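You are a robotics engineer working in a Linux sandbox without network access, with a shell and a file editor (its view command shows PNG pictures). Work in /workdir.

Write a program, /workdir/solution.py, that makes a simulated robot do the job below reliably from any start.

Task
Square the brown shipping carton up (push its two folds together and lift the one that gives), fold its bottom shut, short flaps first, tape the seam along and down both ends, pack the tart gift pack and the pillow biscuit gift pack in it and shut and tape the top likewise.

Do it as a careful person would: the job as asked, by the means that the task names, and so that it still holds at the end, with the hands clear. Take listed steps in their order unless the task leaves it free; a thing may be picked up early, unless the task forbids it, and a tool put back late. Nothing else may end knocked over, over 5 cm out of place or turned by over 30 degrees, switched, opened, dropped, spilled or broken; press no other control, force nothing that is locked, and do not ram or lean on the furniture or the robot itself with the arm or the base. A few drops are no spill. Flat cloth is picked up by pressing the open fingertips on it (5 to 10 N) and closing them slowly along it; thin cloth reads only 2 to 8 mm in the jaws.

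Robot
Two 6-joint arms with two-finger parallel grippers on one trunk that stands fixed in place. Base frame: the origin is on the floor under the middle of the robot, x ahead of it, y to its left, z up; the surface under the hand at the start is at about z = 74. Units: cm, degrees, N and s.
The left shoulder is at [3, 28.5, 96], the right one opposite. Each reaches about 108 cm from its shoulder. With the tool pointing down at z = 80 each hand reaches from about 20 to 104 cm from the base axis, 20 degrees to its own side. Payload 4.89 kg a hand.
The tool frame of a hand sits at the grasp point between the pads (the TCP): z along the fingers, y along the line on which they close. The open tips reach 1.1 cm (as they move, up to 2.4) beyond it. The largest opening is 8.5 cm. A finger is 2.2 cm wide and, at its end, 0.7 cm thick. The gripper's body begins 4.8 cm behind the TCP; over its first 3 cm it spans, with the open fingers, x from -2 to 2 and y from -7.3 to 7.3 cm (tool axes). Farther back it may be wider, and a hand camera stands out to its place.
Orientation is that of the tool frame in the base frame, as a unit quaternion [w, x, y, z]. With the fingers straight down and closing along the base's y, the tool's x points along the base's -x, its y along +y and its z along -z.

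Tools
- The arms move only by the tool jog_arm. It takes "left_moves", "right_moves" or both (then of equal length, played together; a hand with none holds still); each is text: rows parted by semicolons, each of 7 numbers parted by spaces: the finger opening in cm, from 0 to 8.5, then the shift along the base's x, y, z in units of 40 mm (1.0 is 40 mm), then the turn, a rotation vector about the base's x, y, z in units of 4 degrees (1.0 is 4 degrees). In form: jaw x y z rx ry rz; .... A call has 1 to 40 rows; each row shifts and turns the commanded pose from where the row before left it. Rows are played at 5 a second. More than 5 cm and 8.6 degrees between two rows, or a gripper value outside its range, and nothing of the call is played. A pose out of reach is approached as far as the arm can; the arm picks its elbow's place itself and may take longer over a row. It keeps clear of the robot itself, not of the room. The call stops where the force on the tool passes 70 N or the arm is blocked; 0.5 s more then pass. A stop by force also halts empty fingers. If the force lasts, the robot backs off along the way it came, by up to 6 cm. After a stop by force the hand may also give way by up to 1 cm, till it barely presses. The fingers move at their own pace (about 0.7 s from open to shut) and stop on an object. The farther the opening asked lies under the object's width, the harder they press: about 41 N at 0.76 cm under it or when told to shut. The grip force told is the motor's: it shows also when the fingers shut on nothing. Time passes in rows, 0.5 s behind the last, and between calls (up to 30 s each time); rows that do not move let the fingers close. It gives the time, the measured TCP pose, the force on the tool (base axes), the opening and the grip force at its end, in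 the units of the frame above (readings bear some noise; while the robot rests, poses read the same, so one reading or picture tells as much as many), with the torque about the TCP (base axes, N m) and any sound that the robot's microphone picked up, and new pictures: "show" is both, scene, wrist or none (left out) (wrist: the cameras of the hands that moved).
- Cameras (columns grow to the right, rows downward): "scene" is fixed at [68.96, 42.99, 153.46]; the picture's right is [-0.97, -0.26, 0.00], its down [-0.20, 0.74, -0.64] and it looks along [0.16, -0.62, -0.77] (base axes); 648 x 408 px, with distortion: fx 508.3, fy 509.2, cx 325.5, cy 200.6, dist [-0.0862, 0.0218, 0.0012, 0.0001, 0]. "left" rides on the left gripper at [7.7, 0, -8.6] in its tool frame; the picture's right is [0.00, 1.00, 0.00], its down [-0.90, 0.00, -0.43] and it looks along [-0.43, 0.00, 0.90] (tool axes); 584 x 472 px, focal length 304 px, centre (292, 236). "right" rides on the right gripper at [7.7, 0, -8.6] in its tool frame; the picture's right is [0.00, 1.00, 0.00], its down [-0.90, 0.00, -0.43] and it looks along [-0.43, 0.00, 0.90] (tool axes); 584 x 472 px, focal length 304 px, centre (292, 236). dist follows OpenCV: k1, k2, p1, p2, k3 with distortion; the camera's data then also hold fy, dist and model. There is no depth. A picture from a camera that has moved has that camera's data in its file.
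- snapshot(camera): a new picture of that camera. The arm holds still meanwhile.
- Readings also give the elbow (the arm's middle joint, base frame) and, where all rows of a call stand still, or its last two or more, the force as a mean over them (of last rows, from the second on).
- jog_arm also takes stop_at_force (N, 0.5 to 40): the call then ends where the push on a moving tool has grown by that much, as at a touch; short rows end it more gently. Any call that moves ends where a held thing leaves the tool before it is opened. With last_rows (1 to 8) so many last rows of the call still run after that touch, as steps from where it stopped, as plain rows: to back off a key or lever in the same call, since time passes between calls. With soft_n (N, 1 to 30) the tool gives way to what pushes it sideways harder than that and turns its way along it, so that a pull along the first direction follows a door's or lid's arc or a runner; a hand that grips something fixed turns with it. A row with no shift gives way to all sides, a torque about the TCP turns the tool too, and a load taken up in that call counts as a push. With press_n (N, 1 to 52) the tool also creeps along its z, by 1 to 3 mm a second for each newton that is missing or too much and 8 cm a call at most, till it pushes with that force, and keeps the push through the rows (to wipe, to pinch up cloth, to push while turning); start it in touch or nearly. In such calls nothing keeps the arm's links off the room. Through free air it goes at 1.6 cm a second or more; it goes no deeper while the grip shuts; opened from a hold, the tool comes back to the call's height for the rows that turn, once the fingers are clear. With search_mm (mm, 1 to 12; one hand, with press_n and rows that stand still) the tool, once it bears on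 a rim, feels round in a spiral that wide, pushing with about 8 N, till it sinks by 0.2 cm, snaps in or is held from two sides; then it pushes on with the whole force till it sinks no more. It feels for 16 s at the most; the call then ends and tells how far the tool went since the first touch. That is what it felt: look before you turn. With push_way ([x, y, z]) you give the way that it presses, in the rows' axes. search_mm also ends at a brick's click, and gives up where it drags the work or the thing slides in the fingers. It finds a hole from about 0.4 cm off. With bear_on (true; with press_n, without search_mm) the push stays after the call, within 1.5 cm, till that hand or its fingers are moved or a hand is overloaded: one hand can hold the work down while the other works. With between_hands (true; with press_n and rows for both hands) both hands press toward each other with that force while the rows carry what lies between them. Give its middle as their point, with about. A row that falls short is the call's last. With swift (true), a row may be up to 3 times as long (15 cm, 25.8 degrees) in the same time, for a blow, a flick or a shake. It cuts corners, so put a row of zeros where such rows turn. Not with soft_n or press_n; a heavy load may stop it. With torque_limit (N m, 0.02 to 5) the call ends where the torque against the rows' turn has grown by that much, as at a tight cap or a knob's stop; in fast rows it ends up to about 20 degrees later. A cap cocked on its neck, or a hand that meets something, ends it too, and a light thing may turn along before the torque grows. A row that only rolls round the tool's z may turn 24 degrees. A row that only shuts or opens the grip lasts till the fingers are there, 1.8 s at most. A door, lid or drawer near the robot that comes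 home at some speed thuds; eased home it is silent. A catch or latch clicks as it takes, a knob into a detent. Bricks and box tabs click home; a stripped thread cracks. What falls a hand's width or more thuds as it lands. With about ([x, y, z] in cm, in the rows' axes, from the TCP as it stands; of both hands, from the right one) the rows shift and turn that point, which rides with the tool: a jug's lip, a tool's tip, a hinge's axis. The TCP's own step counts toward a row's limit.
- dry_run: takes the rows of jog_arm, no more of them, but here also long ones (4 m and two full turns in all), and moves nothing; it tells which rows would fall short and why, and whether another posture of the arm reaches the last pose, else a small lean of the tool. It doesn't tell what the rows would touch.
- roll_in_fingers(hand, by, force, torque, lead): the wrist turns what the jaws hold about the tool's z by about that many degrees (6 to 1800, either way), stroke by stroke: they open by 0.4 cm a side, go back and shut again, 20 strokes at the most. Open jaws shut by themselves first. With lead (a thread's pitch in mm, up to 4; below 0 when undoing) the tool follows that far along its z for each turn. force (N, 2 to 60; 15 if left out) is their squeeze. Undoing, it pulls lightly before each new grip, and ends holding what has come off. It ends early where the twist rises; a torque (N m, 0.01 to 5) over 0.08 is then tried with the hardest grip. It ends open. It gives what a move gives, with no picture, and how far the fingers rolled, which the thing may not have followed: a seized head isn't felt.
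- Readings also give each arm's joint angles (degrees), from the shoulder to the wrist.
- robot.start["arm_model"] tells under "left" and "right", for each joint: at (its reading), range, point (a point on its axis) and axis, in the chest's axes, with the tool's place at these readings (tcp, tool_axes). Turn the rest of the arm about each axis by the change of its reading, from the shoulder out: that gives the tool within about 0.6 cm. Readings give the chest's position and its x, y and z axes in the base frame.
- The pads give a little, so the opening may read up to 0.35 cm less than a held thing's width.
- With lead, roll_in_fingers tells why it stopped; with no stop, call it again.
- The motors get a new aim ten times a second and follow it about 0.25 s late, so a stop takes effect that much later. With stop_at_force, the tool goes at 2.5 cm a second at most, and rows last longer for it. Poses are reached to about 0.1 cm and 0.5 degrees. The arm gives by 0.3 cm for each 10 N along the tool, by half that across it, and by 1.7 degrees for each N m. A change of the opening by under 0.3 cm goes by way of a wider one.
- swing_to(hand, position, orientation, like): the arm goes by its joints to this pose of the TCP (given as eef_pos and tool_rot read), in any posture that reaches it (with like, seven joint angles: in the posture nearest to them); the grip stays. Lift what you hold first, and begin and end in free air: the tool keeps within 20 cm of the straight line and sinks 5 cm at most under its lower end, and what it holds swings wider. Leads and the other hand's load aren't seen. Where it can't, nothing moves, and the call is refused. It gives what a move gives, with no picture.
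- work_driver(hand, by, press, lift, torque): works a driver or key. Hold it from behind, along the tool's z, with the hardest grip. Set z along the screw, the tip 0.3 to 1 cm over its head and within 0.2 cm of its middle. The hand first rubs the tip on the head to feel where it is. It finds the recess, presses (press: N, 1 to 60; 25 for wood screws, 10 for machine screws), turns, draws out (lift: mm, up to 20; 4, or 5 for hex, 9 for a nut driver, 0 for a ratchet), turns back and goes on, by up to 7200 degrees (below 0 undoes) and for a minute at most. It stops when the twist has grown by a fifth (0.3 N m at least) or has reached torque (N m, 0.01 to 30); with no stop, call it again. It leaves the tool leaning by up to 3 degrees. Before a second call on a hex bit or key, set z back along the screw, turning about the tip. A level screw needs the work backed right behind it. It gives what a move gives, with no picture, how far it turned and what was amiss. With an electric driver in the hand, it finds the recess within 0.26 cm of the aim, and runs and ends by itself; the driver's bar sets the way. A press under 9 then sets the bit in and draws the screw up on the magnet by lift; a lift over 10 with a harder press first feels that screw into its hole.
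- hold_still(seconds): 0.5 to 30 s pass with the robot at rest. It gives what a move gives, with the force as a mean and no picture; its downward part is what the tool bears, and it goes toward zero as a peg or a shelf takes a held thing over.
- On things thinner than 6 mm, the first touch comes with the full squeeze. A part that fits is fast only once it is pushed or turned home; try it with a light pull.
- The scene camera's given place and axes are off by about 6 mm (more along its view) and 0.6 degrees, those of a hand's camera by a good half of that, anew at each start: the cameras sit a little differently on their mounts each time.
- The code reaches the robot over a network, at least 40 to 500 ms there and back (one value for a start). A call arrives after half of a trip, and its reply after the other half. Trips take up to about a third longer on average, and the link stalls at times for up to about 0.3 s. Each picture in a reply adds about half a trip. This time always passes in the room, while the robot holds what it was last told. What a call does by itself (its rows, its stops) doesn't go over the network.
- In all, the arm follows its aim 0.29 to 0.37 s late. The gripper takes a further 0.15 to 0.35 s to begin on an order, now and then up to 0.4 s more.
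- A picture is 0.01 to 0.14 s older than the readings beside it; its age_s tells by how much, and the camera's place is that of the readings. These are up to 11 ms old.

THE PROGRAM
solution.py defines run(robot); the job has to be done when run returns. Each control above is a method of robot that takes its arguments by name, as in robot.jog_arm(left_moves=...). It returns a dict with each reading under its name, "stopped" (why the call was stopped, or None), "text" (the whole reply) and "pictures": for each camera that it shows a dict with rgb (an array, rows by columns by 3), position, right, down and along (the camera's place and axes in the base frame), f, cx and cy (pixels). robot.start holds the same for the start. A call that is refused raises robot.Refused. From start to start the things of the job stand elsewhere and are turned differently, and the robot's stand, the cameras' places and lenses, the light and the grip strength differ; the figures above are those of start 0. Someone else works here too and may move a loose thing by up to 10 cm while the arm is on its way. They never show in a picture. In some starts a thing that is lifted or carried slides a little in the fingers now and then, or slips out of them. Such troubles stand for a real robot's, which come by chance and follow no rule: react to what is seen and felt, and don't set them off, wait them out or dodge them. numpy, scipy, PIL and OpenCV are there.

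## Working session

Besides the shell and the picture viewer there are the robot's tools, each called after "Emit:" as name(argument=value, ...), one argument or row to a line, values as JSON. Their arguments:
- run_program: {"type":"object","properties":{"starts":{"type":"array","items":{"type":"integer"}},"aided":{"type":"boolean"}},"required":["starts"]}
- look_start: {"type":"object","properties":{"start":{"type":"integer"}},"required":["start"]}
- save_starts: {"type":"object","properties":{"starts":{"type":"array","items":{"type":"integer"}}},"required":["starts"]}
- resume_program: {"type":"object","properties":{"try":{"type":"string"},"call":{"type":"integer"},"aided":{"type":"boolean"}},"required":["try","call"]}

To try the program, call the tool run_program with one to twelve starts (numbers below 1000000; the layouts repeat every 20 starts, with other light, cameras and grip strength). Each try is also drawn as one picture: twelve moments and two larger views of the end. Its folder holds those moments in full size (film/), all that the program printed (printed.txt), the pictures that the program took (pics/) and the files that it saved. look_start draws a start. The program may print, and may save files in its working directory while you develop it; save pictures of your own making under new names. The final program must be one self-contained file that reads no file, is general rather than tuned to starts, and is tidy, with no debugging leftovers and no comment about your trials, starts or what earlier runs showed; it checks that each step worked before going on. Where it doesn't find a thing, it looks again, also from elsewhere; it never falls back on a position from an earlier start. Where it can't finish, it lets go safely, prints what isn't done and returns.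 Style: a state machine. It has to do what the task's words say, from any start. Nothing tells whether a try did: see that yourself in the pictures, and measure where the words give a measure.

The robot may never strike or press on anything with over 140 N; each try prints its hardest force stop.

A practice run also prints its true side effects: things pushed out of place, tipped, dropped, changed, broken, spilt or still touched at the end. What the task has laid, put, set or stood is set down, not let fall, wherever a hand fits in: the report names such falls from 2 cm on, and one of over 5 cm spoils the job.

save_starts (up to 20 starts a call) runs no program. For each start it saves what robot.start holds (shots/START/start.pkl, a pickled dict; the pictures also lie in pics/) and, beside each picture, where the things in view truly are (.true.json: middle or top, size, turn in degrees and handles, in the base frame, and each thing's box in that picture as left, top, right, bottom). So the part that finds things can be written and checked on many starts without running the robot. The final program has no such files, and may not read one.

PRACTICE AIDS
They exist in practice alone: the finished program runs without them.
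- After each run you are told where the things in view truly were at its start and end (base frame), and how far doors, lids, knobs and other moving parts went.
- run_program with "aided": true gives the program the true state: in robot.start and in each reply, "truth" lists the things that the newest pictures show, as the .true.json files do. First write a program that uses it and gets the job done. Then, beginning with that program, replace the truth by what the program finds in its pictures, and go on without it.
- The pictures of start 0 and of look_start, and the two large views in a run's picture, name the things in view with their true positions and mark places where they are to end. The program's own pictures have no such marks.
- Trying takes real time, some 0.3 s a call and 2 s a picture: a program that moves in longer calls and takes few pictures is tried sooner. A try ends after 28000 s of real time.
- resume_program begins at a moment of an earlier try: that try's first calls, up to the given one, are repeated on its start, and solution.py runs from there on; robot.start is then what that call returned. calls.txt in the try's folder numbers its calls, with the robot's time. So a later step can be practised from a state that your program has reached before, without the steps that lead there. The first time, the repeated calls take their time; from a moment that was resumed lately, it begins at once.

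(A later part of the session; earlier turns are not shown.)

```bash
cd /workdir/dev; cat src/35_view.py; cat truth.py aid.py build.py lg.sh
```

```text
# ---------------------------------------------------------------- fitting shapes to pictures

# A shape is an array of solids, each with eight corners in the order of CORNERS.
EDGES = np.array([(i, j) for i in range(8) for j in range(i + 1, 8) if bin(i ^ j).count("1") == 1])
MOUNT_DOUBT = 0.25          # how far off a hand's camera may sit (cm and degrees)
TABLE_CHROMA = vec(-0.17, 0.16)


def edge_points(shape):
    """Points spread along all edges of a shape: solids x edges x points x 3."""
    parts = np.linspace(0, 1, 25)[:, None]
    return shape[:, EDGES[:, 0], None] * (1 - parts) + shape[:, EDGES[:, 1], None] * parts


def nudge(values):
    """A small pose from three shifts and three turns."""
    m = shift(values[:3])
    m[:3, :3] = Rotation.from_rotvec(np.radians(values[3:])).as_matrix()
    return m


def hand_shape(pose, jaw):
    """A rough hull of a gripper and its wrist."""
    def solid(*levels):
        return [(x * half, y, z) for half, near, far, z in levels for x in (-1, 1) for y in (near, far)]

    inner = jaw / 2 - 0.15
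    knuckle = (1.6, inner, inner + 3.1, -1.6)
    finger = np.array([solid((1.25, inner, inner + 1.1, tip_reach(jaw) + 0.15), knuckle),
                       solid(knuckle, (2.0, 1.0, 8.2, -6.8))])
    body = [solid((3.4, -7.5, 7.5, -5.6), (4.5, -4.5, 4.5, -30))]
    return place(pose, np.concatenate([finger, finger * [1, -1, 1], body]))


def ramp(value, no, yes):
    return np.clip(2 * (value - no) / (yes - no) - 1, -1, 1)


def chroma(rgb):
    """Two numbers for each pixel that shade does not change: red over green and green over blue."""
    return -np.diff(np.log(cv2.GaussianBlur(rgb, (0, 0), 0.8) + 6), axis=2)


def colour_marks(rgb, cast):
    """How much each pixel speaks for (1) or against (-1) each colour; black ones say nothing."""
    warm, deep = np.moveaxis(chroma(rgb) - cast, 2, 0)
    light, lowest = rgb.max(2), np.minimum.reduce
    marks = {
        "tart": lowest([ramp(warm, 0.1, 0.26), ramp(warm - deep, 0.0, 0.15)]),
        "pillow": lowest([ramp(deep - 2 * warm, 0.17, 0.37), ramp(deep, 0.42, 0.62), ramp(warm, -0.1, 0.0)]),
        "tape": lowest([ramp(deep, 0.44, 0.6), ramp(warm, 0.17, 0.25), ramp(deep - warm, 0.14, 0.28),
                        ramp(deep - 2 * warm, 0.5, 0.35)]),
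        "blue": lowest([ramp(-warm, 0.15, 0.3), ramp(-deep, 0.08, 0.25)]),
        "table": lowest([ramp(-warm, 0.05, 0.13), ramp(deep - warm, 0.14, 0.28), ramp(deep, 0.0, 0.08)]),
        "paper": lowest([ramp(warm, -0.06, 0.0), ramp(warm + deep, 0.4, 0.25), ramp(light, 70, 120)]),
    }
    marks["carton"] = lowest([ramp(warm, -0.02, 0.09), ramp(warm + deep, 0.24, 0.42), -marks["tart"], -marks["pillow"]])
    marks["gun"] = np.maximum(marks["tape"], marks["blue"])
    black = lowest([ramp(light, 50, 35), ramp(np.hypot(warm, deep), 0.2, 0.1)]).clip(0, 1)
    return {name: mark * (1 - black) for name, mark in marks.items()}


class View:
    """A picture with its camera; what the hands hide says nothing."""

    def __init__(self, picture, hand, hands_shape, cast, mount):
        self.hand, self.cast, self.mount = hand, cast, mount
        self.camera = shift(picture["position"])
        self.camera[:3, :3] = np.array([picture[axis] for axis in ("right", "down", "along")]).T
        self.focus = vec(picture["f"], picture.get("fy", picture["f"]))
        self.centre = vec(picture["cx"], picture["cy"])
        self.bend = np.array(picture.get("dist", np.zeros(5)), float)
        self.rgb = cv2.GaussianBlur(np.asarray(picture["rgb"], np.float32), (0, 0), 0.8)
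        self.size = self.rgb.shape[:2]
        self.clear = 1 - self.cover(hands_shape)
        self.marks = {name: (mark * self.clear).astype(np.float32) for name, mark in colour_marks(self.rgb, cast).items()}

    def pixels(self, points, mount=None):
        """Where points lie in the picture; nan for those beside or behind the camera."""
        seen = place(inverse(self.camera @ nudge(self.mount if mount is None else mount)), points)
        flat = seen[..., :2] / np.where(seen[..., 2:] > 0.8, seen[..., 2:], np.nan)
        square = np.minimum((flat ** 2).sum(-1, keepdims=True), 1.0)
        return flat * (1 + self.bend[0] * square + self.bend[1] * square ** 2) * self.focus + self.centre

    def cover(self, shape):
        """The mask of what a shape covers in the picture."""
        return paint(self.pixels(edge_points(shape)).reshape(len(shape), -1, 2), self.size)

    def sample(self, image, pixels):
        at = np.nan_to_num(pixels, nan=-9.0).astype(np.float32)
        return cv2.remap(image, at[..., 0], at[..., 1], cv2.INTER_LINEAR)

    def colours(self, points):
        """The picture's colours at a grid of points."""
        return self.sample(self.rgb, self.pixels(points))

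    def shows(self, points):
        """The share of some points that lie in the picture, clear of the hands."""
        return self.sample(self.clear, self.pixels(points.reshape(1, -1, 3))).mean()

    def outline(self, shape, mount):
        """The edge points that lie on the shape's outline: their numbers, outward normals and spacing."""
        pixels = self.pixels(edge_points(shape), mount)
        mask = paint(pixels.reshape(len(shape), -1, 2), self.size)
        along = np.gradient(pixels, axis=2).reshape(-1, 2)
        spacing = np.linalg.norm(along, axis=1) + 1e-9
        normals = along[:, ::-1] * [1, -1] / spacing[:, None]
        pixels = pixels.reshape(-1, 2)
        ahead, behind = (self.sample(mask, (pixels + side * 1.4 * normals)[None])[0] for side in (1, -1))
        usable = self.sample(self.clear, (pixels[:, None] + normals[:, None] * vec(-4, 0, 4)[:, None])).min(1) > 0.99
        numbers = np.flatnonzero(usable & (np.abs(ahead - behind) > 0.7))
        return numbers, (normals * np.sign(behind - ahead)[:, None])[numbers], spacing[numbers]

    def border(self, colour, pixels, normals, reach):
        """How far out along each normal the colour ends, and how clearly (0 to 1)."""
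        offsets = np.arange(-reach - 4.0, reach + 5)
        lines = pixels[:, None] + normals[:, None] * offsets[:, None]
        drop = ndimage.correlate1d(self.sample(self.marks[colour], lines), np.r_[np.ones(4), 0, -np.ones(4)] / 4)
        best = np.argmax((drop * (1 - 0.4 * (offsets / reach) ** 2))[:, 4:-4], axis=1) + 4
        rows = np.arange(len(best))
        window = best[:, None] + np.arange(-3, 4)
        contrast = (np.gradient(self.sample(self.rgb, lines), axis=1) ** 2).sum(2) + 1e-3
        pull = (contrast * np.clip(drop, 0.01, None))[rows[:, None], window] ** 2
        return (pull * offsets[window]).sum(1) / pull.sum(1), np.clip(drop[rows, best] - 0.7, 0, 0.8) / 0.8


def paint(solids, size):
    mask = np.zeros(size, np.float32)
    for pixels in solids:
        pixels = pixels[~np.isnan(pixels[:, 0])]
        if len(pixels) > 2:
            cv2.fillConvexPoly(mask, cv2.convexHull((pixels * 8).astype(np.int32)), 1, shift=3)
    return mask


def overlap(views, colour, shapes, against=1.0):
    """For each of many shapes, the sum of what the pixels that it covers say for a colour."""
    total = np.zeros(len(shapes))
    for view in views:
        marks = cv2.resize(view.marks[colour], None, fx=0.25, fy=0.25, interpolation=cv2.INTER_AREA)
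        marks[marks < 0] *= against
        for number, pixels in enumerate((view.pixels(np.asarray(shapes)) - 1.5) / 4):
            total[number] += np.vdot(marks, paint(pixels, marks.shape))
    return total


def search(views, colour, shape, reach, swing, against=0.2):
    """The level move, within reach (cm) and swing (degrees), that lays a shape on the most of a colour."""
    middle = shape.mean((0, 1))

    def move(x, y, yaw):
        return level(*(middle + [x, y, 0]), yaw) @ shift(-middle)

    step = vec(4, 4, 30)
    grid = vec(*itertools.product(*(np.arange(-int(r / s), int(r / s) + 1) for r, s in zip((reach, reach, swing), step))))
    tries = grid * step
    for _ in range(4):
        scores = overlap(views, colour, [place(move(*t), shape) for t in tries], against)
        best = tries[np.argsort(-scores)[:3]]
        step /= 2
        tries = np.unique((best[:, None] + vec(*itertools.product((-1, 0, 1), repeat=3)) * step).reshape(-1, 3), axis=0)
    return move(*best[0])


class Fit:
    """Varies a shape till its outline lies on the border of a colour in all views.

    shape_of turns values into a shape; doubt tells how far each value is likely to be from 0. The
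    cameras' mounts are fitted along; known tells how well they are known already. support is the
    part of the outline that was found, length how much of it was in view (pixels).
    """

    def __init__(self, views, colour, shape_of, doubt, known, reaches=(20, 16, 12, 9, 7, 5, 4, 4, 4)):
        count = len(doubt)
        doubt = np.r_[doubt, np.full(12, MOUNT_DOUBT)]
        prior = linalg.block_diag(np.eye(count), known)
        values = np.zeros(len(doubt))
        for reach in reaches:
            shapes = [shape_of(values[:count] + 0.02 * step) for step in np.eye(count + 1, count, -1) * doubt[:count]]
            points = [edge_points(shape).reshape(-1, 3) for shape in shapes]
            firmness, pull = prior.copy(), -prior @ (values / doubt)
            self.length, found = 1e-6, 0.0
            for view in views:
                own = count + 6 * HANDS.index(view.hand) + np.arange(6)
                mount = view.mount + values[own]
                numbers, normals, spacing = view.outline(shapes[0], mount)
                if len(numbers) == 0:
                    continue
                pixels = [view.pixels(p[numbers], mount) for p in points]
                pixels += [view.pixels(points[0][numbers], mount + 0.02 * step) for step in np.diag(doubt[own])]
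                slope = np.zeros((len(numbers), len(doubt)))
                slope[:, np.r_[:count, own]] = np.nan_to_num(((pixels[1:] - pixels[0]) * normals).sum(2).T / 0.02)
                miss, clarity = view.border(colour, pixels[0], normals, reach)
                blur = np.hypot(1, 0.07 * view.focus[0] / np.linalg.norm(points[0][numbers] - view.camera[:3, 3], axis=1))
                weight = clarity * spacing / (1 + (2.5 * miss / reach / blur) ** 2) / (reach * blur) ** 2
                firmness += slope.T @ (slope * weight[:, None])
                pull += slope.T @ (miss * weight)
                self.length += spacing.sum()
                found += spacing[(clarity > 0.3) & (np.abs(miss) < 2.5 * blur)].sum()
            values += np.linalg.solve(firmness, pull) * doubt
        self.values, self.mounts = values[:count], values[count:]
        self.known = np.linalg.inv(np.linalg.inv(firmness)[count:, count:])
        self.support = found / self.length


import builtins, io, time
NAMES={'tart':'tart gift pack','pillow':'pillow biscuit gift pack'}
class _P(pickle.Pickler):
    def persistent_id(s,o):
        if type(o).__name__ in('Carton','Pack','Roller'): return (type(o).__name__,{k:v for k,v in o.__dict__.items() if k!='rig'})
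class _U(pickle.Unpickler):
    def persistent_load(s,p): o=object.__new__(globals()[p[0]]); o.__dict__.update(p[1]); return o
def dump(o,f): _P(open(f,'wb')).dump(o)
def undump(f): return _U(open(f,'rb')).load()
def fmt(o):
    if isinstance(o,Carton): return 'K%s y%.0f z%.2f a%.0f %s'%(o.pose[:3,3].round(1),heading(o.pose),o.pose[2,2],o.angle,o.flaps.round().astype(int).tolist())
    if isinstance(o,Pack): return o.name+fmt(o.pose)+' w%.1f'%o.size[1]
    if isinstance(o,np.ndarray) and o.shape==(4,4): return '%s y%.1f'%(o[:3,3].round(1),heading(o))
    if isinstance(o,dict): return str({k:round(float(v),2) for k,v in o.items()})
    return str(o)
_run=run
def run(robot):
    spy=Spy(robot); log=open('log.txt','w'); D=dict(pics=[],state='',fit=None,trouble=0)
    def say(*a):
        builtins.print(*a,file=log,flush=True); l=' '.join(map(str,a))
        if not l.startswith(('roll','#','==','.')): builtins.print(l[:260])
    globals()['print']=say
    if RESUME:
        R=undump(RESUME); spy.start=dict(spy.start); spy.start['arm_model']=R['model']; spy.start['chest position']=R['chest']; spy.n=R['n']
        if 'left_eef_pos' not in spy.start: spy.start.update(R['now']); spy.last=spy.start
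    def elook(s,hands=HANDS):
        D['pics']=[]; spy.T={}; V=[]
        for h in hands:
            r=spy.snapshot(camera=h); p=dict(r['pictures'][h],truth=r.get('truth'),name=h,tools={h:s.rig.pose(h) for h in HANDS},jaws={h:s.rig.width(h) for h in HANDS})
            V.append(s.view(h,p)); D['pics'].append(p)
        dump(dict(pictures=D['pics'],state=D['state'],mounts=s.mounts,casts=s.casts,known=s.known),'see_%03d.pkl'%spy.n); D['calls']=[]
        return V
    Eyes.look=elook
    fi=Fit.__init__
    def finit(s,*a,**k): fi(s,*a,**k); D['fit']=s; D['fits'].append(s.support)
    Fit.__init__=finit; D['depth']=0; D['fits']=[]
    def hook(name):
        f=getattr(Eyes,name); static=isinstance(Eyes.__dict__[name],staticmethod)
        def g(s,*a):
            if not D['depth']: D['fits']=[]
            D['depth']+=1; t0=time.process_time()
            try: r=f(*a) if static else f(s,*a)
            finally: D['depth']-=1
            if D['depth']: return r
            D['calls'].append((name,a[1:],r[0] if name=='fit_carton' else r)); dump(D['calls'],'ask_%03d.pkl'%spy.n)
            o=r[0] if name=='fit_carton' else r; e=''; bad=o is None
            if isinstance(o,Carton) and spy.K() is not None:
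                d,w=between(spy.K(),o.pose); e='err %s %.1f a%.0f'%(d.round(1),np.linalg.norm(w),o.angle-spy.ang)
                fl=[o.flaps[i,j]-spy.T[k]['now'] for i,en in enumerate(('bottom','top')) for j,wn in enumerate(('left','right','front','back')) for k in ['C %s %s flap'%(wn,en)] if k in spy.T]
                e+=' f%.0f'%max(fl+[0],key=abs); bad=np.linalg.norm(d)>.8 or np.linalg.norm(w)>3 or max(map(abs,fl+[0]))>25
            elif isinstance(o,Pack) and NAMES[o.name] in spy.T:
                d=o.pose[:3,3]-spy.T[NAMES[o.name]]['centre']; e='err %s'%d.round(1); bad=np.linalg.norm(d)>.7
            elif 'gun' in name and o is not None and 'blue tape gun' in spy.T:
                d=place(o,GUN_MIDDLE)-spy.T['blue tape gun']['centre']; e='err %s'%d.round(1); bad=np.linalg.norm(d)>.8
            say('%s%d %s'%('?' if bad else '#',spy.n,name),fmt(o),'sup',np.round(D['fits'],2)[:6],e,'%.0fs'%(time.process_time()-t0))
            return r
        setattr(Eyes,name,g)
    for n in 'table leaflet gun pack carton fit_carton held_gun held_pack in_carton tape_shown'.split(): hook(n)
    rp=Roller.press
    def press(s,spots,push):
        n=len(s.rig.heard); r=rp(s,spots,push); rig=s.rig
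        say('roll',np.round(spots[-1],1),((s.weight-rig.force('right'))@s.frame[:3,:3]).round(1),s.off.round(2),rig.heard[n:].replace('heard:',''),rig.width('right'),'T%.2f'%np.linalg.norm(rig.now['right_torque'])); return r
    Roller.press=press
    def state(name):
        f=getattr(Job,name)
        def g(s):
            if RESUME and not R.get('used'):
                R['used']=1; s.__dict__.update(R['job']); s.rig.__dict__.update(R['rig']); s.eyes.__dict__.update(R['eyes'])
                if s.roller: s.roller.rig=s.rig
                return R['state']
            st=D['state']=name.replace('_',' '); spy.trace=st in TRACE and st
            if st==UNTIL: return None
            pick=lambda o,ks:{k:getattr(o,k) for k in ks.split()}
            dump(dict(state=st,n=spy.n,model=spy.start['arm_model'],chest=spy.start['chest position'],now={k:v for k,v in s.rig.now.items() if k not in('pictures','truth')},
                job={k:v for k,v in s.__dict__.items() if k not in('rig','eyes')},rig=pick(s.rig,'aim jaw holds'),eyes=pick(s.eyes,'casts mounts known')),'state_%d.pkl'%spy.n)
            say('== %s @%d t%.0f'%(st,spy.n,spy.last['t']))
            try: return f(s)
            except Trouble:
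                builtins.print('@%d'%spy.n,end=' '); spy.feel(); D['trouble']+=1
                save(spy.snapshot(camera='scene')['pictures']['scene'],'trouble%d'%spy.n)
                if D['trouble']>MAXT: import traceback; say(traceback.format_exc()[-150:]); return None
                raise
        setattr(Job,name,g)
    for n in 'survey look lay_out open stand align fold_short fold_long take_gun aim_roller tape_far_end tape_seam tape_near_end put_gun_back check_seam turn_over spread take_pack put_pack check_pack recover give_up finish'.split()+MORE_STATES: 
        if hasattr(Job,n): state(n)
    _run(spy)
MORE_STATES=['move_over','straighten_gun']
import pickle, sys
from PIL import Image
np.set_printoptions(precision=2, suppress=True, linewidth=200)
class Spy:
    """wraps robot: logs calls, collects truth"""
    def __init__(s,robot): s.r=robot; s.start=robot.start; s.Refused=robot.Refused; s.T={}; s.ever={}; s.last=robot.start; s.n=0; s.trace=False; s.take(robot.start)
    def take(s,r):
        for t in r.get('truth') or []: s.T[t['name'].replace('brown shipping carton','C')]=s.ever[t['name']]=t
        if 'left_eef_pos' in r: s.last=r
        return r
    def __getattr__(s,name):
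        def f(**k):
            r=s.take(getattr(s.r,name)(**k)); s.n+=1
            if name in('jog_arm','swing_to'):
                known=('t:','left_','right_','chest','picture','stopped','left joints','right joints','stops so far','hardest press')+(('heard: rip',) if 'snap' not in r['text'] else ())
                ex=' | '.join(l for l in r['text'].split('\n') if l and not l.startswith(known))[:260]
                st=r['stopped'] or ''
                if 'changed by as much' in st: st='touch'
                if ex or (st and st!='touch'): print('  !%d'%s.n,st[:110],ex)
                if s.trace: s.traced(r)
            return r
        return f
    def traced(s,r):
        n=s.n; T=s.see(('scene',),'t%03d'%n); K=s.K(); o='  t%d'%n
        if K is not None:
            o+=' K%s y%.0f z%.2f a%.0f '%(K[:3,3].round(1),heading(K),K[2,2],s.ang)+' '.join('%s=%.0f'%(k[2].upper()+k.split()[2][0],t['now']) for k,t in sorted(T.items()) if 'flap' in k and abs(t['now'])>3)
        f=lambda h:np.array(r.get(h+'_mean force',r[h+'_wrist_force'])).round(0).astype(int).tolist()
        g=T.get('blue tape gun')
        if g and r['right_gripper_width']<3 and g['centre'][2]>79:
            w,x,y,z=r['right_tool_rot']; m=shift(r['right_eef_pos']); m[:3,:3]=Rotation.from_quat([x,y,z,w]).as_matrix(); G=m@inverse(GUN_GRIP)
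            o+=' gun%s'%(place(inverse(G),g['centre'])-[-13.95,4.9,0]).round(1)
        for k,nm in NAMES.items():
            if nm in T and s.trace in('take pack','put pack'): o+=' %s%s t%d'%(k[0],np.round(T[nm]['centre'],1),T[nm]['tilt'])
        print(o,'L',f('left'),'R',f('right'))
    def see(s,cams=('scene',),name=None):
        s.T={}
        for c in cams:
            r=s.snapshot(camera=c)
            if name: save(r['pictures'][c],name+('_'+c[0] if len(cams)>1 else ''),r.get('truth'))
        return s.T
    def state(s,tag='',cams=('scene',),name=None):
        T=s.see(cams,name); c=T.get('C')
        w=[t['now'] for k,t in T.items() if k in('C left wall','C right wall')]+[180-t['now'] for k,t in T.items() if k=='C back wall']
        fl=' '.join('%s=%.0f'%(k[2].upper()+k.split()[2][0],t['now']) for k,t in sorted(T.items()) if 'flap' in k and abs(t['now'])>.5)
        K=s.K()
        print('#%d %s:'%(s.n,tag),'ang',w[:1],fl,'' if K is None else 'K %s x%s z%s'%(K[:3,3].round(1),K[:3,0].round(2),K[:3,2].round(2)))
    def K(s):
        """tube frame from whatever parts are seen: x to right wall, y to back wall, z to bottom"""
        T=s.T; w=[t['now'] for k,t in T.items() if k in('C left wall','C right wall')]+[180-t['now'] for k,t in T.items() if k=='C back wall']
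        if not w: return None
        a=w[0]; d=vec(cos(a),sin(a),0); n=vec(-sin(a),cos(a),0)
        W={'front':(-7*d-.175*Y,5.05,Y),'back':(7*d+.175*Y,5.05,-Y),'left':(-10*X+.175*n,4.65,-n),'right':(10*X-.175*n,4.65,n)}
        P=[];Q=[]
        for k,(c,h,inw) in W.items():
            t=T.get('C' if k=='front' else 'C %s wall'%k)
            if t: P.append(c); Q.append(t['centre'])
            for e,g in(('bottom',1),('top',-1)):
                t=T.get('C %s %s flap'%(k,e))
                if t: P+= [c+g*h*Z, c+g*(h+3.6*cos(t['now']))*Z+3.6*sin(t['now'])*inw]; Q+=[t['pivot'],t['centre']]
        P=np.array(P);Q=np.array(Q)
        if len(P)<3 or np.linalg.svd(P-P.mean(0))[1][1]<1: return None
        R,_=Rotation.align_vectors(Q-Q.mean(0),P-P.mean(0)); K=np.eye(4); K[:3,:3]=R.as_matrix(); K[:3,3]=Q.mean(0)-K[:3,:3]@P.mean(0); s.ang=a
        return K
    def feel(s,tag='',hs=HANDS):
        r=s.last
        print('#%d %s t=%.0f'%(s.n,tag,r['t']),*['%s p%s F%s T%s w%.2f'%(h[0].upper(),np.round(r[h+'_eef_pos'],1),np.array(r[h+'_wrist_force']),np.array(r[h+'_torque']),r[h+'_gripper_width']) for h in hs])
def save(p,name,truth=None):
    Image.fromarray(np.asarray(p['rgb']).astype('uint8')).save(name+'.png'); pickle.dump(dict(pic=p,truth=truth),open(name+'.pkl','wb'))
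"""build.py: final; build.py dev [r=RUN:CALL] [u=STATE] [real] [extra.py]"""
import sys,glob
src=''.join(open(f).read() for f in sorted(glob.glob('/workdir/dev/src/*.py')))
A=sys.argv[1:]
if A:
    o=dict(a.split('=') for a in A if '=' in a); res=None
    if 'r' in o:
        run,call=o['r'].split(':'); run,_,st=run.partition('_'); d=glob.glob('/workdir/runs/%03d_start%s'%(int(run),st or '*'))[0]; res=glob.glob(d+'/state_%s.pkl'%call)[0]
    src+='\n\nRESUME=%r; UNTIL=%r; MAXT=%r; TRACE=%r\n'%(res,o.get('u','').replace('_',' '),int(o.get('m',6)),o.get('t','').replace('_',' ').split(','))
    src+=''.join(open(f).read()+'\n' for f in ['/workdir/dev/aid.py','/workdir/dev/truth.py']+[a for a in A if a.endswith('.py')])
open('/workdir/solution.py','w').write(src)
#!/bin/bash
# lg.sh RUN : short log of each start
for d in /workdir/runs/$1_start*; do echo "--- ${d##*/}"; grep -v -E "^roll|^==|^#[0-9]+  t=" $d/log.txt | awk '/^\?/ || /tape_shown|in_carton/ || !/^#/' | cut -c1-${2:-150} | head -${3:-25}; done
```

```bash
cd /workdir/runs; for s in 73 68 65; do echo "--- $s"; grep -v -E "^roll" 042_start$s/log.txt | grep -v -E "^#[0-9]+ (carton|fit_carton|table|leaflet|pack)" | cut -c1-230 | tr '\n' '~' | sed 's/~==/ ==/g' | tr '~' '\n' | cut -c1-600; done
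```

```text
--- 73
== survey @0 t0
#3 gun [ 88.1 -54.2  76.9] y1.4 sup [0.81] err [-0.3 -0.2  0. ] 3s == look @3 t4 == lay out @6 t17 == look @14 t39 == open @17 t44 == look @31 t87 == stand @34 t90 == look @53 t150 == fold short @56 t156 == look @64 t198 == fold long @67 t203 == take gun @82 t244
#84 gun [ 88.8 -54.2  76.9] y2.5 sup [0.73] err [ 0.3 -0.4  0. ] 0s
#86 gun [ 88.7 -54.1  76.9] y2.0 sup [0.67] err [ 0.2 -0.2  0. ] 0s == aim roller @89 t267
#92 held_gun [ 70.5 -17.6  95.8] y76.5 sup [] err [ 0.  -0.2  0.2] 0s
#94 held_gun [ 70.3 -17.9  94.8] y97.9 sup [] err [ 0.  -0.1  0.1] 0s == tape far end @94 t279 == tape seam @106 t310 == tape near end @116 t351
  !126  heard: snap == put gun back @128 t380 == check seam @133 t403
#139 tape_shown {'far end': 0.32, 'near end': 0.61, 'seam': 0.78} sup []  0s == look @139 t413 == turn over @142 t418 == look @151 t442 == turn over @154 t446 == look @163 t470 == spread @166 t474 == look @172 t490 == take pack @175 t493 == put pack @182 t518
#186 held_pack tart[ 68.5 -16.9  93.3] y-97.0 w5.6 sup [0.91] err [ 0.   0.  -0.1] 0s == check pack @190 t545
#192 in_carton 37.8125 sup []  0s == look @192 t550 == take pack @195 t555 == put pack @202 t584
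#207 held_pack pillow[ 65.1 -16.9  91.9] y-97.5 w5.6 sup [0.79] err [-0.2  0.1 -0. ] 0s == check pack @211 t618
#213 in_carton 16.1875 sup []  0s == look @213 t623 == fold short @216 t628 == look @224 t670 == fold long @227 t676 == take gun @242 t722
#244 gun [ 86.9 -56.5  76.9] y-8.5 sup [0.78] err [ 0.2 -0.1  0. ] 0s
#246 gun [ 86.5 -56.4  76.9] y-8.9 sup [0.62] err [-0.2  0.1  0. ] 0s == put gun back @249 t747
#251  t=753 L p[ 62.2 -14.   87.3] F[-2.5  0.7  5.3] T[ 0.    0.05 -0.01] w4.65 R p[ 67.3 -50.7  81.2] F[ 0.2  0.7 -0.4] T[ 0.   -0.02  0.02] w0.01
put gun back: a move was refused: -0.19 is not a number from 0 to 8.5 == recover @252 t753 == look @256 t767
?259 carton K[ 67.  -16.   79.2] y151 z-1.00 a89 [[90, 90, 90, 90], [90, 90, 90, 90]] sup [0.85 0.85] err [-0.1  0.1 -0. ] 0.1 a-0 f38 1s == fold long @259 t770 == take gun @267 t795
#269 gun [ 86.1 -57.2  76.9] y-12.6 sup [0.81] err [ 0.  -0.1  0. ] 0s
#271 gun [ 85.8 -57.   76.9] y-12.9 sup [0.63] err [-0.2  0.2  0. ] 0s == aim roller @274 t820
#277 held_gun [ 71.1 -16.7  87.8] y73.0 sup [] err [ 0. -0.  0.] 0s == tape far end @277 t829 == tape seam @290 t862
  !294 stopped in row 4 (left hand): the held thing left the tool; the commanded pose is now the measured one 
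#294  t=874 L p[ 62.7 -12.2  88.2] F[0.2 0.1 0.2] T[0.   0.01 0.03] w4.59 R p[ 73.6 -18.5 105.8] F[-0.5  0.4 -4. ] T[0.   0.08 0.  ] w2.17
tape seam: a move was stopped in row 4 (left hand): the held thing left the tool == recover @295 t874 == put gun back @297 t880
  !298  heard: snap == check seam @302 t903
#308 tape_shown {'far end': 0.35, 'near end': 0.0, 'seam': 0.0} sup []  0s
#308  t=912 L p[ 56.5  -5.3 101. ] F[0.5 0.6 0.1] T[-0.03  0.02  0.01] w8.51 R p[ 81.6 -28.4  89.5] F[ 0.6 -1.   0.1] T[-0.01  0.    0.03] w8.53
check seam: no tape shows on the near end and the seam == recover @309 t912 == look @312 t922 == move over @315 t926 == look @324 t949 == fold long @327 t954 == take gun @335 t977
#337 gun [ 87.2 -56.4  76.9] y-7.5 sup [0.8] err [ 0.1 -0.   0. ] 0s
#339 gun [ 86.8 -56.4  76.9] y-8.4 sup [0.62] err [-0.2  0.2  0. ] 0s == aim roller @342 t1001
#345 held_gun [ 70.1 -19.1  87.9] y91.2 sup [] err [ 0.1 -0.1 -0. ] 0s == tape far end @345 t1010 == tape seam @357 t1041 == tape near end @366 t1083
  !376  heard: snap == put gun back @378 t1111 == check seam @383 t1134
#389 tape_shown {'far end': 0.36, 'near end': 0.59, 'seam': 0.78} sup []  0s == finish @389 t1143
The carton is packed and taped shut.
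--- 68
== survey @0 t0
#3 gun [ 78.2 -49.4  76.9] y0.7 sup [0.79] err [-0.1 -0.2  0. ] 3s == look @3 t4 == lay out @6 t16 == look @14 t34 == open @17 t39 == look @31 t76 == stand @34 t79 == look @53 t130 == fold short @56 t135 == look @64 t174 == fold long @67 t178 == take gun @82 t215
#84 gun [ 78.6 -49.2  76.9] y2.0 sup [0.69] err [ 0.2 -0.3  0. ] 0s
#86 gun [ 78.4 -49.1  76.9] y2.0 sup [0.67] err [ 0.  -0.2  0. ] 0s == aim roller @89 t237
#92 held_gun [ 70.1 -13.2  95.4] y60.8 sup [] err [ 0.  -0.1  0. ] 0s
#94 held_gun [ 69.8 -13.8  94.9] y58.7 sup [] err [-0.  -0.1  0.1] 0s == tape far end @94 t249 == tape seam @109 t280 == tape near end @118 t318
  !128  heard: snap == put gun back @130 t343 == check seam @135 t365
#141 tape_shown {'far end': 0.27, 'near end': 0.33, 'seam': 0.82} sup []  0s == look @141 t374 == turn over @144 t378 == look @153 t399 == turn over @156 t402 == look @165 t424 == spread @168 t427 == look @174 t442 == take pack @177 t445 == put pack @184 t465
#189 held_pack tart[ 67.7 -12.9  93.5] y-96.1 w5.6 sup [0.96] err [ 0.   0.1 -0.1] 0s == check pack @193 t498
#195 in_carton 37.75 sup []  0s == look @195 t503 == take pack @198 t507 == put pack @205 t528
#210 held_pack pillow[ 64.9 -12.7  92.7] y-97.0 w5.6 sup [0.81] err [-0.  0.  0.] 0s == check pack @214 t561
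#216 in_carton 22.0 sup []  0s == look @216 t566 == fold short @219 t569 == look @227 t609 == fold long @230 t614 == take gun @245 t655
#247 gun [ 77.2 -51.7  76.9] y-8.2 sup [0.74] err [-0. -0.  0.] 0s
#249 gun [ 76.7 -51.8  76.9] y-8.8 sup [0.59] err [-0.4  0.   0. ] 0s == aim roller @252 t676
#255 held_gun [ 69.9 -13.8  87.7] y-157.8 sup [] err [ 0.1 -0.1 -0. ] 0s == tape far end @255 t684 == tape seam @266 t710 == tape near end @275 t748
  !284  heard: snap == put gun back @286 t771
  !288 stopped in row 26 (right hand): the held thing left the tool; the commanded pose is now the measured one 
#288  t=782 L p[ 60.3   7.9 106.5] F[ 1.2 -1.   0.3] T[ 0.03 -0.01 -0.01] w5.96 R p[ 58.5 -44.7  85.6] F[0.7 0.  0.2] T[0.03 0.   0.02] w0.00
put gun back: the tape gun has left the fingers == recover @289 t782 == look @292 t790 == fold long @295 t794 == take gun @303 t816
#305 gun [ 81.1 -50.3  76.9] y-25.4 sup [0.77] err [0.  0.2 0. ] 0s
#307 gun [ 81.  -50.3  76.9] y-25.6 sup [0.49] err [-0.1  0.2  0. ] 0s == aim roller @310 t836
#313 held_gun [ 69.9 -13.7  87.6] y72.0 sup [] err [ 0.1 -0.1 -0. ] 0s == tape far end @313 t844 == tape seam @323 t868 == tape near end @332 t907
  !341  heard: snap == put gun back @343 t932 == check seam @348 t954
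#354 tape_shown {'far end': 0.3, 'near end': 0.48, 'seam': 0.81} sup []  0s == finish @354 t962
The carton is packed and taped shut.
--- 65
== survey @0 t0
#3 gun [ 93.8 -59.3  76.9] y1.3 sup [0.79]  3s == look @3 t4 == lay out @6 t17 == look @14 t36 == lay out @17 t41 == look @25 t60 == lay out @28 t65 == look @36 t85 == open @39 t89 == look @53 t128 == stand @56 t131 == look @75 t183 == fold short @78 t188 == look @86 t228 == fold long @89 t233 == take gun @104 t271
#106 gun [ 93.6 -59.1  76.9] y2.8 sup [0.78] err [ 0.1 -0.4  0. ] 0s
#108 gun [ 93.7 -59.   76.9] y2.1 sup [0.68] err [ 0.1 -0.1  0. ] 0s == aim roller @111 t292
  !112 stopped in row 9 (right hand): the held thing left the tool; the commanded pose is now the measured one 
#112  t=295 L p[ 68.1 -18.4  94.2] F[ 0.1 -0.5  7.3] T[-0.04  0.    0.04] w4.66 R p[ 76.8 -49.2  90.3] F[ 0.2  0.4 -0.3] T[-0.02 -0.04  0.  ] w0.00
aim roller: the tape gun has left the fingers == recover @113 t295 == look @117 t306 == move over @120 t311 == look @129 t332 == fold long @132 t336 == take gun @140 t358
#142 gun [ 92.5 -62.6  76.9] y-13.9 sup [0.76] err [ 0.  -0.4  0. ] 0s
#144 gun [ 92.4 -62.4  76.9] y-13.9 sup [0.7] err [-0.  -0.2  0. ] 0s == aim roller @147 t379
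#150 held_gun [ 76.7 -23.   95.2] y56.8 sup [] err [ 0.1 -0.   0.1] 0s == tape far end @150 t388 == tape seam @162 t416 == tape near end @171 t455
  !184  heard: snap == put gun back @186 t486 == check seam @191 t508
#197 tape_shown {'far end': 0.27, 'near end': 0.5, 'seam': 0.78} sup []  0s == look @197 t517 == turn over @200 t521 == look @209 t543 == turn over @212 t547 == look @221 t571 == spread @224 t574 == look @230 t590 == take pack @233 t593 == put pack @240 t612
#244 held_pack tart[ 71.3 -22.6  93.3] y-97.8 w5.6 sup [0.93] err [ 0.   0.  -0.1] 0s == check pack @248 t637
#250 in_carton 39.4375 sup []  0s == look @250 t643 == take pack @253 t646 == put pack @260 t669
#264 held_pack pillow[ 68.1 -22.1  92.4] y-99.8 w5.6 sup [0.88] err [ 0.1 -0.1  0. ] 0s == check pack @268 t696
#270 in_carton 14.5625 sup []  0s == look @270 t701 == fold short @273 t704 == look @281 t744 == fold long @284 t750 == take gun @299 t792
#301 gun [ 92.9 -61.7  76.9] y-7.9 sup [0.77] err [ 0.1 -0.   0. ] 0s
#303 gun [ 92.6 -61.8  76.9] y-8.8 sup [0.68] err [-0.1  0.1  0. ] 0s == aim roller @306 t814
#309 held_gun [ 76.8 -22.8  87.8] y57.0 sup [] err [-0.  -0.1  0.1] 0s
#311 held_gun [ 76.  -23.9  87.5] y144.5 sup [] err [-0.  -0.2  0. ] 0s == tape far end @311 t825 == tape seam @322 t851 == tape near end @331 t891
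  !340  heard: snap == put gun back @342 t915 == check seam @347 t936
#353 tape_shown {'far end': 0.34, 'near end': 0.49, 'seam': 0.77} sup []  0s == finish @353 t944
The carton is packed and taped shut.
```

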